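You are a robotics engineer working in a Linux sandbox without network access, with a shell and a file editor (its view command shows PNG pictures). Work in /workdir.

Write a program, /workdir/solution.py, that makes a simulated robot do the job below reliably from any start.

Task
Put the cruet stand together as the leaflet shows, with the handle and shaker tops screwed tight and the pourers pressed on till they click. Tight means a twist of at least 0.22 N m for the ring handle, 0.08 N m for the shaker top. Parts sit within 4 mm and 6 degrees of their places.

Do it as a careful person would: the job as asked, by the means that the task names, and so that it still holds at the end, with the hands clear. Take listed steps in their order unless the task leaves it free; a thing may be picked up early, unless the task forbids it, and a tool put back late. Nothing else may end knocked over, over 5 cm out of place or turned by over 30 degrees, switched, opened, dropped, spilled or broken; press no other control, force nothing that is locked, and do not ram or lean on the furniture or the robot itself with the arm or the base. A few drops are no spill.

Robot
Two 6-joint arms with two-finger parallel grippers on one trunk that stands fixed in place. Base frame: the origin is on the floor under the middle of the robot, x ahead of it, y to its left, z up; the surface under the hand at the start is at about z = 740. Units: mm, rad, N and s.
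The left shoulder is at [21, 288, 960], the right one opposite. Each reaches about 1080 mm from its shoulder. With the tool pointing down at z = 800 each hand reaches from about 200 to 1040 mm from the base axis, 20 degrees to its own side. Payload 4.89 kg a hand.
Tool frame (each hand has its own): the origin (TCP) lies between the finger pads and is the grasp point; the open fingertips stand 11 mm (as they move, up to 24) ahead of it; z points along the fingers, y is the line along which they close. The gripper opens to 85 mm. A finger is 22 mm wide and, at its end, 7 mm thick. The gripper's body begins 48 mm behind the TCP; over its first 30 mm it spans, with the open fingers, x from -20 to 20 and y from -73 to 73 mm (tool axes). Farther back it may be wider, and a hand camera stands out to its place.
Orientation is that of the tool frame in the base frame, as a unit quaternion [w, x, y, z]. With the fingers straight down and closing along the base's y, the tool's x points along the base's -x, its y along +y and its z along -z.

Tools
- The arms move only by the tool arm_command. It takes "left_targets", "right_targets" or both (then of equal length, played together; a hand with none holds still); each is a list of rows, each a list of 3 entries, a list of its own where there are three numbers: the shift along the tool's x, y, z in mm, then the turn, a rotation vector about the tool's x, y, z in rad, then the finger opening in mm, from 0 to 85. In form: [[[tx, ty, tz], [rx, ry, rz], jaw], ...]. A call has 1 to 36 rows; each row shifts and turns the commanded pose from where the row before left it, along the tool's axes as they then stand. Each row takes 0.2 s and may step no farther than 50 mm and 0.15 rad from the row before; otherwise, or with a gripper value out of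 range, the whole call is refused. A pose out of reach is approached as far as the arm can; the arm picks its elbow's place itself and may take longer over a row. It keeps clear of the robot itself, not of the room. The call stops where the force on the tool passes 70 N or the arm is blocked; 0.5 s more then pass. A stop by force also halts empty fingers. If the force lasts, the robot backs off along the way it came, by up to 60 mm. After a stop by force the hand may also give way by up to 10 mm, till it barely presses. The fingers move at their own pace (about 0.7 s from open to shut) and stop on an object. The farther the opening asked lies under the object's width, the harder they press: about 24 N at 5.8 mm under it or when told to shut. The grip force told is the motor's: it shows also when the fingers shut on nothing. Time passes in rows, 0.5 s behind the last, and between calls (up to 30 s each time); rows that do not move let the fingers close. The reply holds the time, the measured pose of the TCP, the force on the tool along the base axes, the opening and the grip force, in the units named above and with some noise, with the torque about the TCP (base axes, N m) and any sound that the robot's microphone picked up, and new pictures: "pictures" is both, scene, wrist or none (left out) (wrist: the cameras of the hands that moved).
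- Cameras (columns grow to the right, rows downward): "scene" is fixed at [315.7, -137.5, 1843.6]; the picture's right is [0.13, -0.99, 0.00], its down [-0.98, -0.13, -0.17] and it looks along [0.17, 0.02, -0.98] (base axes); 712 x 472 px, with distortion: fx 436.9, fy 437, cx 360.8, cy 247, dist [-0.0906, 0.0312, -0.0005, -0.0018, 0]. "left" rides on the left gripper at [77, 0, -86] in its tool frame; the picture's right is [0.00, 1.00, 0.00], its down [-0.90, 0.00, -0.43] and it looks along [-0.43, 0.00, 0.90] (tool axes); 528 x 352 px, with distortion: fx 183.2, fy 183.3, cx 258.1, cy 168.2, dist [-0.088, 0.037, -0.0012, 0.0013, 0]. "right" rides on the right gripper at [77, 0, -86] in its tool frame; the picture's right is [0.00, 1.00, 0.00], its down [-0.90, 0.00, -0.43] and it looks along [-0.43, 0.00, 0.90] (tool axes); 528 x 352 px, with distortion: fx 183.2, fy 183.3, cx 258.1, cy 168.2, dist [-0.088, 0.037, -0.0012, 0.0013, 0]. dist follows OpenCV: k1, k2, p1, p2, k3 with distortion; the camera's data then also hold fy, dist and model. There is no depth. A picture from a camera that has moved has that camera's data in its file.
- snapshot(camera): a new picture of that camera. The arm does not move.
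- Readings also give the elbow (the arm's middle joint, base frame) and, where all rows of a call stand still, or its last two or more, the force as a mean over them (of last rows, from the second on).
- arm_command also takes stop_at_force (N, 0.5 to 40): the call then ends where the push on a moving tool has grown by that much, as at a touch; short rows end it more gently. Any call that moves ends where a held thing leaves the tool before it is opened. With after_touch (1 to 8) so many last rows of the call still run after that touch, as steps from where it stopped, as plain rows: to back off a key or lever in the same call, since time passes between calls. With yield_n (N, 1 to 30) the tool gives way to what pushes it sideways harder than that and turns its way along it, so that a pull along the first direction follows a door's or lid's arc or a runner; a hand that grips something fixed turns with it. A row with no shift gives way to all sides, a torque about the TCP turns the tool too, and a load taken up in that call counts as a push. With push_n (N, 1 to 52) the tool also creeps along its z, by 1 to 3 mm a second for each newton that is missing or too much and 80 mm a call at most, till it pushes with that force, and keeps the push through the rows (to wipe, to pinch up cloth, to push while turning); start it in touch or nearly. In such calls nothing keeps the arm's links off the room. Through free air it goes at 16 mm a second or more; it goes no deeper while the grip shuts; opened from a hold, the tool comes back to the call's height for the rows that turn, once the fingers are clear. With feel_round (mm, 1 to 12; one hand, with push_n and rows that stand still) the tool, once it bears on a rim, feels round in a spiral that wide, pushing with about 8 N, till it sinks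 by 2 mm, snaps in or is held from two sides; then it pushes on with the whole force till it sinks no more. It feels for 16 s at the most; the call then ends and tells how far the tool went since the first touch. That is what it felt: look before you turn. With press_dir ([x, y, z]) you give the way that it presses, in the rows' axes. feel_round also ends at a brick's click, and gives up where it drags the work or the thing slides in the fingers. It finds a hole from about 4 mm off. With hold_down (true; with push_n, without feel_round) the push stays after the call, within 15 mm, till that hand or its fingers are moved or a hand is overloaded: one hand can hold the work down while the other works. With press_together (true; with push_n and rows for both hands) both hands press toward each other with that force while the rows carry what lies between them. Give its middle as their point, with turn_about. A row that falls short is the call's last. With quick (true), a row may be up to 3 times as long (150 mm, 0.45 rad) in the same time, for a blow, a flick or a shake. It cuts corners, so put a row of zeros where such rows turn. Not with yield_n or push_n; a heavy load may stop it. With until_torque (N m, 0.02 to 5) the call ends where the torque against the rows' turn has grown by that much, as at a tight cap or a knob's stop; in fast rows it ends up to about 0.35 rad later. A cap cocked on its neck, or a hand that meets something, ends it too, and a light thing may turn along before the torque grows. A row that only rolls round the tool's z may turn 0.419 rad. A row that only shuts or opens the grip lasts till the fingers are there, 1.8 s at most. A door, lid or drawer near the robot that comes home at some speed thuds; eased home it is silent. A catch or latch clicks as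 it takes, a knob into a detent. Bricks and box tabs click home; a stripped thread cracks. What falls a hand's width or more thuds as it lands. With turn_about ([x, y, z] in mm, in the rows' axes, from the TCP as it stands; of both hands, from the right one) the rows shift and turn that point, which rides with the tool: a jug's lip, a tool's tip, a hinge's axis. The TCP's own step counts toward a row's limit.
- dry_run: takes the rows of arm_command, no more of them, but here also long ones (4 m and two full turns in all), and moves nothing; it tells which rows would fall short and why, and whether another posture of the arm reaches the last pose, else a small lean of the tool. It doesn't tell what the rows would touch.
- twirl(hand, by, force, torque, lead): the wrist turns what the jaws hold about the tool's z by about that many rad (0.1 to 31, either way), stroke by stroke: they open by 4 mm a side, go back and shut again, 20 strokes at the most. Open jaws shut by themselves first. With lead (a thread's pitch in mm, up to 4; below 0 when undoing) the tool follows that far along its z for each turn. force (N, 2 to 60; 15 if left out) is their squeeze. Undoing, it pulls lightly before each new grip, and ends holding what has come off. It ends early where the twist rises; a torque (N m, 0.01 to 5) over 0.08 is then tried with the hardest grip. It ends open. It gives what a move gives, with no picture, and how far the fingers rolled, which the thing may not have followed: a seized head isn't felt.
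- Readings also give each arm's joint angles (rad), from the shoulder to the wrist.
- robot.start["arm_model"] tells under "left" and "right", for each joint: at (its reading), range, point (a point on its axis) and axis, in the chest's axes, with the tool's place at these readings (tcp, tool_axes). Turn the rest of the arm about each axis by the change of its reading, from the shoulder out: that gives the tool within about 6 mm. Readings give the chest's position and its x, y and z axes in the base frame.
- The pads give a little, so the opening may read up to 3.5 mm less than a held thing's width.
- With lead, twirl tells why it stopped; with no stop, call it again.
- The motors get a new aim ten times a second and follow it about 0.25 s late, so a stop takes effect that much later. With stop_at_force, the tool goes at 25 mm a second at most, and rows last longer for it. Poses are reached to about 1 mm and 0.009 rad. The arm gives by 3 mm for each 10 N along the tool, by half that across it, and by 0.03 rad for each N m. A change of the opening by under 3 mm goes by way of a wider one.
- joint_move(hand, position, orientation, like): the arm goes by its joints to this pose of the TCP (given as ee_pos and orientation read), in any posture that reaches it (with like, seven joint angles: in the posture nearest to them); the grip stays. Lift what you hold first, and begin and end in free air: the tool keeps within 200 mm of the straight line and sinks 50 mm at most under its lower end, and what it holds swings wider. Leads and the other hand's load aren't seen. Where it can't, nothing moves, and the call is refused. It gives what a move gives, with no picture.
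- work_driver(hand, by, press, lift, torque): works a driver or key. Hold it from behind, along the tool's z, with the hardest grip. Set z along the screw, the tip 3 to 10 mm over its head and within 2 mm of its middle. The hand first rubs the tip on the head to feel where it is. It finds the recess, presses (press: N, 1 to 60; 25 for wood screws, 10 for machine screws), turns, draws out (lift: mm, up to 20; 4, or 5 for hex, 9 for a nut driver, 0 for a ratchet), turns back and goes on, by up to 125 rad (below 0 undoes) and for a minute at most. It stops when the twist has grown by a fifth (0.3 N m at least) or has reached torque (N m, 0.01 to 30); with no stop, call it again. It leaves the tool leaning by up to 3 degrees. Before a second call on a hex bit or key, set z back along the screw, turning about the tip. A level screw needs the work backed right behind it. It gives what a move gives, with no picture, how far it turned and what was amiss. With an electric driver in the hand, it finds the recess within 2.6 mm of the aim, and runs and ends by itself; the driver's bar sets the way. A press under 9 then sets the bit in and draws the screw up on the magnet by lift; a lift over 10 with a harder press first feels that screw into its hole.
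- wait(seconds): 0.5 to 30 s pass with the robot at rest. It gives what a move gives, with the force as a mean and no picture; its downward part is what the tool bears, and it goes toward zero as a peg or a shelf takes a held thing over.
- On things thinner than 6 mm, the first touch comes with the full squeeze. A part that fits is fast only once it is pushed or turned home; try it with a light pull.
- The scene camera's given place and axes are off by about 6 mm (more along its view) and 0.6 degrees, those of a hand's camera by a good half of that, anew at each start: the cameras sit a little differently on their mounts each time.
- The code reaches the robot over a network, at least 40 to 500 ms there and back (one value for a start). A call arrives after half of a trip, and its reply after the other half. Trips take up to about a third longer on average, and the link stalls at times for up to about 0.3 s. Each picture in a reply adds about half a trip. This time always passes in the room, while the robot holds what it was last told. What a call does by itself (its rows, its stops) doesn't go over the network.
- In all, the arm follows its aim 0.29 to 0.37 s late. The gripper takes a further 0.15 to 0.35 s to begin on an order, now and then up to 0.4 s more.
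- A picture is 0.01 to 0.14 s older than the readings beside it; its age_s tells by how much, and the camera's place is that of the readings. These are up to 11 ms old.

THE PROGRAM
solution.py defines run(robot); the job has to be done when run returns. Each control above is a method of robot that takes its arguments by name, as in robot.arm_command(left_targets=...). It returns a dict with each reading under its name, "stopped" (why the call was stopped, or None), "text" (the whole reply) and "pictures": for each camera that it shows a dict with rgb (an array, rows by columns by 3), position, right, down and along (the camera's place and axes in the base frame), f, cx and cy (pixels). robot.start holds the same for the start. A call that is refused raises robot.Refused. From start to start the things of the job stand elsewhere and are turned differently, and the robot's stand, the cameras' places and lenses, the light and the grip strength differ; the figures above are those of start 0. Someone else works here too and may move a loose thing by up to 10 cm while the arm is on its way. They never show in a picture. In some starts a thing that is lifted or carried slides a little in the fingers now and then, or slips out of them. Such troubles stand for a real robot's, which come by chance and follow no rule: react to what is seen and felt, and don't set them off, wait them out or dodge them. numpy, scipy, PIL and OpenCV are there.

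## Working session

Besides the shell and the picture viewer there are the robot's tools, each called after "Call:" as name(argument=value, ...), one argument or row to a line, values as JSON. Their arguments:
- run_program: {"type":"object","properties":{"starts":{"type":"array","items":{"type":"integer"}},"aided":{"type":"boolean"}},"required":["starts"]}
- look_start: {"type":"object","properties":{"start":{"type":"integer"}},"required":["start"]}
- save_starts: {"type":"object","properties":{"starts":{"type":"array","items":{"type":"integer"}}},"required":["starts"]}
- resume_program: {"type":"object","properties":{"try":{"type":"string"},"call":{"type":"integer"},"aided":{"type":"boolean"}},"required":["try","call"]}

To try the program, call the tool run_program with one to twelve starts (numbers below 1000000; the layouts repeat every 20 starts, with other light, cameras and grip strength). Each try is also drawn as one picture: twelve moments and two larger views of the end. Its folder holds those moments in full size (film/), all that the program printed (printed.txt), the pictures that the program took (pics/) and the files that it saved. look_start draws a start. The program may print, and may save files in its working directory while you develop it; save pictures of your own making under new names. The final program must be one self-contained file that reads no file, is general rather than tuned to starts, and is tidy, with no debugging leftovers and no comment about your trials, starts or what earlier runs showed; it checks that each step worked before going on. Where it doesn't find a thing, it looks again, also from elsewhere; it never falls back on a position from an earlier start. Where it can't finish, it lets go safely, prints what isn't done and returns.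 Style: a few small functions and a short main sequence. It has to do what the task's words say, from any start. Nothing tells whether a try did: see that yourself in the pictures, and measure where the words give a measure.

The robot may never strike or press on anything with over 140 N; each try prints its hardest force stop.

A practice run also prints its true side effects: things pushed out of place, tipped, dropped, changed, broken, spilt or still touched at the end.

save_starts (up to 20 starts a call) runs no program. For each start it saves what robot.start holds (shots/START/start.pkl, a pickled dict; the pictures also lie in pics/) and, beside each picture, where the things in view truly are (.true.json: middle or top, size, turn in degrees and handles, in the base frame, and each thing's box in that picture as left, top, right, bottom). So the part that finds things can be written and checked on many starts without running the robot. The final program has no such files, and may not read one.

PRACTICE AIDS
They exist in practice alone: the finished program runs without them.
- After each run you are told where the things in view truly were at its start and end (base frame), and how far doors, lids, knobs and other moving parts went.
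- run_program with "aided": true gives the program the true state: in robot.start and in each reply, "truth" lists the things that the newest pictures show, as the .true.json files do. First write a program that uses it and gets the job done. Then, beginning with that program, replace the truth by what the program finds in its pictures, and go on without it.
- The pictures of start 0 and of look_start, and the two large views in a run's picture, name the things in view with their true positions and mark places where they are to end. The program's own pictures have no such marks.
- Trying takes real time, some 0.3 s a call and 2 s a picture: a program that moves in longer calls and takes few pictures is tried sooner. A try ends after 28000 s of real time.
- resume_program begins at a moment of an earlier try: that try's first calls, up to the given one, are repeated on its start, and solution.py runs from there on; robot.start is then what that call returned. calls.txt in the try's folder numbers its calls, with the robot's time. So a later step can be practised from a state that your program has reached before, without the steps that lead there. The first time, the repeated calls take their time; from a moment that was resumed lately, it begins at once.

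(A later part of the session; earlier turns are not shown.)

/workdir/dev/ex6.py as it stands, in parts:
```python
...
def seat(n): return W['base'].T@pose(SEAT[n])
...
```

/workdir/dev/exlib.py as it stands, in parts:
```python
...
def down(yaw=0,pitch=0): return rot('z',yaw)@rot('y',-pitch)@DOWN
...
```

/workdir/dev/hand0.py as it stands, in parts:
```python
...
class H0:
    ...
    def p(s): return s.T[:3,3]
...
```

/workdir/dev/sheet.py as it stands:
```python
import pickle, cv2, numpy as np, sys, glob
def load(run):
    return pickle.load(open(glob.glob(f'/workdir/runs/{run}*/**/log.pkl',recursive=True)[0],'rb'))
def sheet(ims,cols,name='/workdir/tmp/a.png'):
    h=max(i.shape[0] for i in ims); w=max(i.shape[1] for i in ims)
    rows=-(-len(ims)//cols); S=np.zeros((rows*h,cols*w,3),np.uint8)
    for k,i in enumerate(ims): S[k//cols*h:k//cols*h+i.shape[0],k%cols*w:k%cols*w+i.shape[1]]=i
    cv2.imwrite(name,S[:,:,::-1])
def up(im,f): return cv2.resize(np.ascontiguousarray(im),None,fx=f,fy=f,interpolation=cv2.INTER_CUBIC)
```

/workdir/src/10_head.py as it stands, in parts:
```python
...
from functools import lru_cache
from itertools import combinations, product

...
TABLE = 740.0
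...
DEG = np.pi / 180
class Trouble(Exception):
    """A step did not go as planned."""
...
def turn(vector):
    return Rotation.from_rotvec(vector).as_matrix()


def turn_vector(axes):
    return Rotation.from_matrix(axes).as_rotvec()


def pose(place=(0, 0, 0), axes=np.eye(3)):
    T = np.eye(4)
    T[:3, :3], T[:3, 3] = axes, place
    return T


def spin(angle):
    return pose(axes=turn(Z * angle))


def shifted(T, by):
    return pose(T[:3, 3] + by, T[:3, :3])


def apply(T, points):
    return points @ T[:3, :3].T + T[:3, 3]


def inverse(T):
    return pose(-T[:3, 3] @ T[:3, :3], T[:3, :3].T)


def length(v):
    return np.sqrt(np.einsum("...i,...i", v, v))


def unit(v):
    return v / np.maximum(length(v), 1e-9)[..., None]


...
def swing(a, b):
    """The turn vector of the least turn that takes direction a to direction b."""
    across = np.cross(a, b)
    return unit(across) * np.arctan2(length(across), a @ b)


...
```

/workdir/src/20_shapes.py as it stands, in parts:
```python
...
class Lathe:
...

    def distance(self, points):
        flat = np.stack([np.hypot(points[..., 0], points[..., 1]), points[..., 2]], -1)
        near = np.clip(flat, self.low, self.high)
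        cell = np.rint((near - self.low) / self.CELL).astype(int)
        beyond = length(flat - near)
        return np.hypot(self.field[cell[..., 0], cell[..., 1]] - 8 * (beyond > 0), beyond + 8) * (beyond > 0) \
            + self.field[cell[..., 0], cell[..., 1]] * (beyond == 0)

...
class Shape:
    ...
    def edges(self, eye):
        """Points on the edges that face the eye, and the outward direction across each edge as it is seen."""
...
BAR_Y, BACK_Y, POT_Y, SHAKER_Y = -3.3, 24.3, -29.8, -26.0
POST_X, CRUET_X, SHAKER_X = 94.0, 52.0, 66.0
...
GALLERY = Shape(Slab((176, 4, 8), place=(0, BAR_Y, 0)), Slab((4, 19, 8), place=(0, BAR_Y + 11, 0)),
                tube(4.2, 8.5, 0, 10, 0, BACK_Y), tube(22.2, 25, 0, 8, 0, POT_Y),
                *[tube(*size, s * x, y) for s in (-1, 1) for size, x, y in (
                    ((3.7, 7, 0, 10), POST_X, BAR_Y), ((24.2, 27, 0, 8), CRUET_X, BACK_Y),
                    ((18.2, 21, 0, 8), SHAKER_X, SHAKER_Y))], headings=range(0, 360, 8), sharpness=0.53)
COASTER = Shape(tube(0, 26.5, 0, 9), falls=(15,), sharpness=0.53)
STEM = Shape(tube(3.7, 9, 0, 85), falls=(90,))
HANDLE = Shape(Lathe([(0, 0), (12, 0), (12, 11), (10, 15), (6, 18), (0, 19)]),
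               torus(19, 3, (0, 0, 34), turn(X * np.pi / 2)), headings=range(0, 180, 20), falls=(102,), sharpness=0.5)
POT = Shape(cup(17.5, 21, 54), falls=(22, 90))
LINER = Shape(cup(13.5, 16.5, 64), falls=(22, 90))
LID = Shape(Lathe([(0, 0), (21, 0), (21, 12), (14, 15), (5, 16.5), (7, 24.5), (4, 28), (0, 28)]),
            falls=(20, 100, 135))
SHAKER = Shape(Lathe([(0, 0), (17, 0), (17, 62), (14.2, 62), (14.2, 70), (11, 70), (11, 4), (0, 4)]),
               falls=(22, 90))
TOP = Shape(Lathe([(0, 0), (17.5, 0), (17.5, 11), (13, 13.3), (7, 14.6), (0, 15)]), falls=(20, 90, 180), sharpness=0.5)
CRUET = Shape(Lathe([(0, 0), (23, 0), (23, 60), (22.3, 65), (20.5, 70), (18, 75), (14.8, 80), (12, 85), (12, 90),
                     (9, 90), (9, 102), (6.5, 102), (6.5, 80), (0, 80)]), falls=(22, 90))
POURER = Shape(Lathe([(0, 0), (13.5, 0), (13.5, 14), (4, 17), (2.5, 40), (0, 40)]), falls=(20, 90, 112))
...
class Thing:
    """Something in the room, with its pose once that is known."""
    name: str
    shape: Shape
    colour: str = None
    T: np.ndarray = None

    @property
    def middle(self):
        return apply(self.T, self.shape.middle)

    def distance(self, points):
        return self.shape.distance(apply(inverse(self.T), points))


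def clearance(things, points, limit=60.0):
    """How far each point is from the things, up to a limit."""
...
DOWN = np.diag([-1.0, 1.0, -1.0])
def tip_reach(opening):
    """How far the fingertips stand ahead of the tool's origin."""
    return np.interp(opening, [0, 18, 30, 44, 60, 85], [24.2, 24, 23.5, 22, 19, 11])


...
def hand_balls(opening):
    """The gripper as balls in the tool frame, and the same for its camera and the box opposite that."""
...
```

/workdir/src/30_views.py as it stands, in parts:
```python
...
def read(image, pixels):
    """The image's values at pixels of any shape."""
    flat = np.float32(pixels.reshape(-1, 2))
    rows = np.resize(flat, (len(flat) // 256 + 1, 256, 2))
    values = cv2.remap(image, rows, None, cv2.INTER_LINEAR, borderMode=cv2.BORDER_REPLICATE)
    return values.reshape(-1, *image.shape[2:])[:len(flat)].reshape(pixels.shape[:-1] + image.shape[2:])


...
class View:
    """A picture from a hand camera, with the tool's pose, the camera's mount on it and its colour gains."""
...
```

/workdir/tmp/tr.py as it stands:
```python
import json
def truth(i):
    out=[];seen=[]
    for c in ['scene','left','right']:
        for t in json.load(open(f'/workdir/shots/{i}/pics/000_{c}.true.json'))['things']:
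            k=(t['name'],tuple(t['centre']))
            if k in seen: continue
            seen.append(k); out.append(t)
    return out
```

```bash
cd /workdir; python3 - <<'E'
s=open('src/45_find.py').read()
s=''.join(l for l in s.splitlines(True) if 'DEBUG' not in l)
open('src/45_find.py','w').write(s)

s=open('src/10_head.py').read()
s+='''

def upright(T):
    return pose(T[:3, 3], turn(swing(T[:3, 2], Z)) @ T[:3, :3])
'''
s=s.replace("from itertools import combinations, product","from itertools import combinations, product")
open('src/10_head.py','w').write(s)

s=open('src/20_shapes.py').read()
s=s.replace('''    T: np.ndarray = None

    @property''','''    T: np.ndarray = None
    seated: bool = False

    @property''')
s=s.replace('''    def distance(self, points):
        return self.shape.distance(apply(inverse(self.T), points))
''','''    @property
    def points(self):
        return apply(self.T, self.shape.points)

    def distance(self, points):
        return self.shape.distance(apply(inverse(self.T), points))
''')
open('src/20_shapes.py','w').write(s)
E
cat > src/25_arm.py <<'E'


def shoulder(sign):
    return np.array([60, sign * 420, 960])


def wrist_axes(place, way, sign):
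    """The axes of the elbow and of the middle wrist joint for a tool at a place that points a given way."""
    out = (place - 242 * way - shoulder(sign))[:2]
    heading = np.arctan2(out[1], out[0]) + sign * np.arcsin(134 / max(length(out), 134))
    left = np.array([-np.sin(heading), np.cos(heading), 0])
    return left, unit(np.cross(way, left))


def aimed(place, way, roll, sign):
    """The pose of a tool whose last joint stands at a given roll."""
    axis = wrist_axes(place, way, sign)[1]
    return pose(place, np.c_[-axis, np.cross(axis, way), way]) @ spin(roll)


def roll_of(T, sign):
    axis = wrist_axes(T[:3, 3], T[:3, 2], sign)[1]
    return np.arctan2(axis @ T[:3, 1], -axis @ T[:3, 0])


def arm_balls(T, sign):
    """The wrist and forearm as balls for a pose of the tool, or None where that arm does not reach it."""
    left, axis = wrist_axes(T[:3, 3], T[:3, 2], sign)
    start, wrist = shoulder(sign), apply(T, -242 * Z)
    end = wrist - 100 * axis + sign * 134 * left
    reach = length(end - start)
    if length((wrist - start)[:2]) < 290 or not 250 < reach < 800 or abs(roll_of(T, sign)) > 2.82 \
            or abs(T[:3, 2] @ left) > 0.85 or T[2, 2] > -0.2:
        return None
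    along = (reach ** 2 + 425 ** 2 - 392 ** 2) / (2 * reach)
    way = unit(end - start)
    elbow = start + along * way + np.sqrt(425 ** 2 - along ** 2) * np.cross(way, left)
    joints = [wrist, wrist - 50 * axis, wrist - 100 * axis, wrist - 100 * axis + sign * 67 * left]
    return np.c_[np.vstack([joints, np.linspace(end, elbow, 7)]), np.full(11, 58)]


def path(A, B, sign, step):
    """Poses from A, not included, to B that a row can take and that keep the last joint within its range."""
    a, b = (np.r_[T[:3, 3], swing(-Z, T[:3, 2]), roll_of(T, sign)] for T in (A, B))
    count = int(length((b - a)[:3]) / step) + 1
    while True:
        poses = [aimed(v[:3], -turn(v[3:6])[:, 2], v[6], sign) for v in np.linspace(a, b, count + 1)]
        most = max(length(turn_vector(p[:3, :3].T @ q[:3, :3])) for p, q in zip(poses, poses[1:]))
        if most < 0.145:
            return poses[1:]
        count = int(count * most / 0.14) + 1
        if count > 150:
            raise Trouble("the wrist cannot turn that way")
E
cat > src/50_plan.py <<'E'


# ----------------------------------------------------------------------------------------------- grips

@dataclass
class Grip:
    """A way to hold a part: the tool's pose in the part's frame, the width held, how much it is disliked,
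    and in how many even turns about the part's axis it can be had."""
    T: np.ndarray
    width: float
    cost: float = 0.0
    spins: int = 24


def grip_at(frame, width, tilt, depth):
    """Holds the frame's origin this deep behind the fingertips, tilted about the line of closing."""
    return frame @ pose(axes=turn(Y * tilt * DEG) @ DOWN) @ pose(Z * (depth - tip_reach(width)))


def band_grips(width, top, heights, tilts=(0, 12, 25, 45, 60, 72), spins=24):
    """Grips across a round band that ends at a height, with the lowest corner of the fingers at given heights."""
    grips = []
    for (rank, height), tilt in product(enumerate(heights), sorted({s * t for t in tilts for s in (-1, 1)})):
        cos, sin = np.cos(tilt * DEG), max(abs(np.sin(tilt * DEG)), 1e-6)
        for depth in (8, 4)[:1 + (abs(tilt) > 30)]:
            middle = height + depth * cos + 11 * sin
            held = min(top, middle + min(27 / cos, 11 / sin)) - middle + min(depth / cos, 11 / sin)
            if held > 4:
                cost = abs(tilt) / 50 + 5 / held + 0.1 * rank + 0.2 * (depth < 8)
                grips.append(Grip(grip_at(pose(Z * middle), width, tilt, depth), width, cost, spins))
    return grips


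def gallery_grips():
    """One finger in the pot's ring and one in a cruet's, so that each bears on its ring with both edges."""
    grips = []
    for side, flip, tilt in product((-1, 1), (0, np.pi), (0, -6, 6, -12, 12, -16, 16)):
        along = unit(np.array([side * CRUET_X, BACK_Y - POT_Y, 0]))
        frame = pose([0, POT_Y, 6.5] + 36.3 * along, np.c_[np.cross(along, Z), along, Z]) @ spin(flip)
        grips.append(Grip(grip_at(frame, 34, tilt, 3), 34, abs(tilt) / 50, 1))
    return grips


GRIPS = {
    COASTER: band_grips(53, 9, [3.2], (0, 8)), GALLERY: gallery_grips(), STEM: band_grips(18, 85, [62, 35]),
    HANDLE: band_grips(24, 11, [2], (0, 12, 25), 2) + [
        Grip(grip_at(pose(Z * 34) @ spin(np.pi / 2), 44, tilt, depth), 44, 1.5 + abs(tilt) / 50 - depth / 20, 2)
        for tilt in (-72, -60, 60, 72) for depth in (3, 6)],
    POT: band_grips(42, 54, [39, 15]), LINER: band_grips(33, 64, [52, 22]),
    LID: band_grips(14, 28, [18], (0, 12)) + band_grips(42, 12, [2], (12, 25, 45, 60, 72)),
    SHAKER: band_grips(34, 62, [42, 22]), TOP: band_grips(35, 11, [2]), CRUET: band_grips(46, 60, [42, 32]),
    POURER: band_grips(27, 14, [2])}


def least_gaps(things, balls):
    """For each thing, its least gap to any of the balls, up to 20."""
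    return np.array([min(20, (clearance([thing], balls[:, :3], 80.0) - balls[:, 3]).min()) for thing in things])


def placed_balls(T, opening, sign, rise=0.0):
    """The balls of hand and arm as the hand goes straight up from a pose, or None where that is out of reach."""
    arm = [arm_balls(shifted(T, Z * z), sign) for z in (0, rise)]
    if arm[0] is None or arm[1] is None:
        return None
    balls = np.vstack(hand_balls(round(opening)))
    balls = np.c_[apply(T, balls[:, :3]), balls[:, 3] + 2 * (balls[:, 3] > 6)]
    return np.vstack([balls + [0, 0, z, 0] for z in np.linspace(0, rise, int(rise / 12) + 2)] + arm)


def risk(T, opening, sign, things, rise=0.0):
    """How near hand and arm come to the things: infinite where they would touch one or do not reach."""
    balls = placed_balls(T, opening, sign, rise)
    if balls is None or (balls[:, 2] - balls[:, 3]).min() < TABLE + 0.3:
        return np.inf
    gaps = least_gaps(things, balls)
    return np.inf if gaps.min() < 0.3 else np.exp(-gaps / 4).sum()


def rise_clear(part, T, hold):
    """How far a hand must go up from holding a part at a pose for its fingertips to be over the part."""
    return apply(T, part.shape.points)[:, 2].max() - apply(T @ hold, 24 * Z)[2] + 20


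@dataclass
class Plan:
    """Which hand takes a part, how, how far open, and how it turns the part about its axis in setting it down."""
    hand: object
    hold: np.ndarray
    width: float
    opening: float
    twist: float
    cost: float


def strain(T, sign):
    """A dislike for poses at the end of the arm's reach or of the wrist's roll."""
    return (length((apply(T, -242 * Z) - shoulder(sign))[:2]) / 900) ** 4 + 0.02 * roll_of(T, sign) ** 2


def best_pick(part, grip, sign, things):
    """The cost, the hold and the opening of the safest way to take a part with a grip."""
    options = [(np.inf, None, None)]
    for angle in np.linspace(0, 2 * np.pi, grip.spins, endpoint=False):
        hold = spin(angle) @ grip.T
        T = part.T @ hold
        if risk(T, grip.width, sign, things[:1]) < np.inf and T[2, 2] < -0.45:
            for spare in (16, 9):
                cost = risk(T, grip.width + spare, sign, things + [part], rise_clear(part, part.T, hold))
                options.append((cost + strain(T, sign), hold, grip.width + spare))
                if cost < 1.5:
                    break
    return min(options, key=lambda option: option[0])


def best_twist(part, seat, hold, width, sign, things, drop, twists):
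    """The cost and the turn about its axis of the safest way to lower a part by some way to a seat."""
    options = []
    for twist in twists:
        T = seat @ spin(twist) @ hold
        options.append((risk(T, width + 9, sign, things, drop) + strain(T, sign), twist))
    return min(options)


def plan_move(part, seat, hands, things, drop, straight=False, free=True):
    """The best plan to bring a part to a seat, or None. A straight hold has the tool along the part's axis;
    a part that is free may end at any heading."""
    best = Plan(None, None, 0, 0, 0, np.inf)
    twists = np.arange(24) * np.pi / 12 if free else [0]
    grips = [grip for grip in GRIPS[part.shape] if not straight or grip.T[2, 2] < -0.999]
    for grip, hand in product(sorted(grips, key=lambda grip: grip.cost), hands):
        cost = grip.cost + hand.shyness
        if cost + 0.8 < best.cost:
            picking, hold, opening = best_pick(part, grip, hand.sign, things)
            if cost + picking + 0.3 < best.cost:
                placing, twist = best_twist(part, seat, hold, grip.width, hand.sign, things, drop, twists)
                if cost + picking + placing < best.cost:
                    best = Plan(hand, hold, grip.width, opening, twist, cost + picking + placing)
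    return best if best.hand else None
E
cat > src/60_hand.py <<'E'


# ----------------------------------------------------------------------------------------------- moving

CRUISE = 165
STILL = [0.0, 0.0, 0.0]


class Hand:
    """One arm with its gripper and camera."""

    def __init__(self, robot, side):
        self.robot, self.side, self.sign = robot, side, 1 if side == "left" else -1
        self.jaw, self.gain, self.shyness, self.heard = 85.0, 1.0, 0.0, ""
        self.part = self.plan = None
        self.take(robot.start)
        camera = robot.start["pictures"][side]
        self.mount = inverse(self.T) @ pose(camera["position"], np.c_[camera["right"], camera["down"], camera["along"]])

    def take(self, reply):
        w, *xyz = reply[self.side + "_orientation"]
        self.T = pose(reply[self.side + "_ee_pos"], Rotation.from_quat([*xyz, w]).as_matrix())
        self.opening, self.moment = reply[self.side + "_opening"], np.array(reply[self.side + "_moment"])
        self.force = np.array(reply.get(self.side + "_mean force", reply[self.side + "_force"]))
        self.picture = reply["pictures"].get(self.side)
        self.heard += "".join(line for line in reply["text"].splitlines() if "heard" in line)

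    @property
    def roll(self):
        return roll_of(self.T, self.sign)

    def holds(self):
        return self.part is not None and abs(self.opening - self.plan.width) < 5

    def send(self, rows, **options):
        """Plays rows of (shift, turn). Gives True where a limit that was asked for ended them."""
        for first in range(0, len(rows), 36):
            targets = [[list(shift), list(roll), self.jaw] for shift, roll in rows[first:first + 36]]
            reply = self.robot.arm_command(**{self.side + "_targets": targets}, **options)
            self.take(reply)
            why = reply["stopped"]
            if why and "asked" in why:
                return True
            if why and ("left the tool" not in why or self.part):
                raise Trouble(f"the {self.side} hand was stopped: {why}")
        return False

    def pause(self, rows=1, jaw=None, **options):
        self.jaw = self.jaw if jaw is None else float(jaw)
        return self.send([(STILL, STILL)] * rows, **options)

    def move(self, *goals, step=40, **options):
        poses = [self.T]
        for goal in goals:
            poses += path(poses[-1], goal, self.sign, step) + [goal] * (len(goals) > 1)
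        steps = [inverse(a) @ b for a, b in zip(poses, poses[1:])]
        return self.send([(D[:3, 3], turn_vector(D[:3, :3])) for D in steps], **options)

    def settle(self, goal, within=0.3):
        """Takes out what the arm missed a pose by."""
        for _ in range(4):
            miss = inverse(self.T) @ goal
            if length(miss[:3, 3]) < within and length(turn_vector(miss[:3, :3])) < within / 80:
                return
            if length(miss[:3, 3]) > 15:
                raise Trouble(f"the {self.side} hand does not reach its place")
            self.move(goal)

    def twist(self, angle, step, **options):
        count = int(angle / step) + 1
        return self.send([(STILL, Z * angle / count)] * count, **options)

    def view(self):
        self.pause(pictures="wrist")
        return View(self.picture, self.T, self.opening, self.mount, self.gain)

    def balls(self, T):
        """The balls of hand, arm and load at a pose, or None where it is out of reach."""
        balls = placed_balls(T, max(self.jaw, self.opening), self.sign)
        if balls is None or self.part is None:
            return balls
        load = apply(T @ inverse(self.plan.hold), self.part.shape.points[::4])
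        return np.vstack([balls, np.c_[load, np.full(len(load), 2)]])

    def lifted(self, T, height):
        """The pose over T with hand and load at a height, drawn toward the shoulder where it is out of reach."""
        low = np.vstack(hand_balls(round(self.opening)))[:, :3]
        if self.part:
            low = np.vstack([low, apply(inverse(self.plan.hold), self.part.shape.points)])
        T = shifted(T, Z * max(0, TABLE + height - apply(T, low)[:, 2].min()))
        inward = unit((shoulder(self.sign) - T[:3, 3]) * [1, 1, 0])
        for back in range(0, 150, 15):
            if arm_balls(shifted(T, inward * back), self.sign) is not None:
                return shifted(T, inward * back)
        return T

    def way_clear(self, A, B, things, margin):
        if length((A - B)[:2, 3]) < 3 and length(turn_vector(A[:3, :3].T @ B[:3, :3])) < 0.03:
            return True
        balls = [self.balls(T) for T in path(A, B, self.sign, 25)]
        return all(b is not None for b in balls) and least_gaps(things, np.vstack(balls)).min() > margin

    def travel(self, goal, things, within=0.5):
        """Goes up, across and down to a pose, as low as is safe."""
        for height, detour in product(range(CRUISE, 400, 35), (False, True)):
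            a, b = self.lifted(self.T, height), self.lifted(goal, height)
            via = [self.lifted(aimed([560, (a[1, 3] + b[1, 3]) / 2, a[2, 3]], -Z, 0, self.sign), height)] * detour
            corners = [self.T, a, *via, b, goal]
            margins = [0] + [8] * (1 + detour) + [0]
            if all(self.way_clear(A, B, things, m) for A, B, m in zip(corners, corners[1:], margins)):
                self.move(*corners[1:])
                return self.settle(goal, within)
        raise Trouble(f"there is no free way for the {self.side} hand")
E
```

```text
(no output)
```

```bash
cd /workdir; wc -l src/*.py; tail -5 src/60_hand.py; python3 -c "
exec(open('dev/tools.py').read()); print({k:len(v) for k,v in enumerate(GRIPS.values())})"
```

```text
   83 src/10_head.py
  218 src/20_shapes.py
   53 src/25_arm.py
  168 src/30_views.py
  112 src/40_calib.py
   87 src/45_find.py
  138 src/50_plan.py
  113 src/60_hand.py
  972 total
            margins = [0] + [8] * (1 + detour) + [0]
            if all(self.way_clear(A, B, things, m) for A, B, m in zip(corners, corners[1:], margins)):
                self.move(*corners[1:])
                return self.settle(goal, within)
        raise Trouble(f"there is no free way for the {self.side} hand")
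{0: 3, 1: 28, 2: 34, 3: 13, 4: 34, 5: 34, 6: 19, 7: 34, 8: 17, 9: 34, 10: 17}
```

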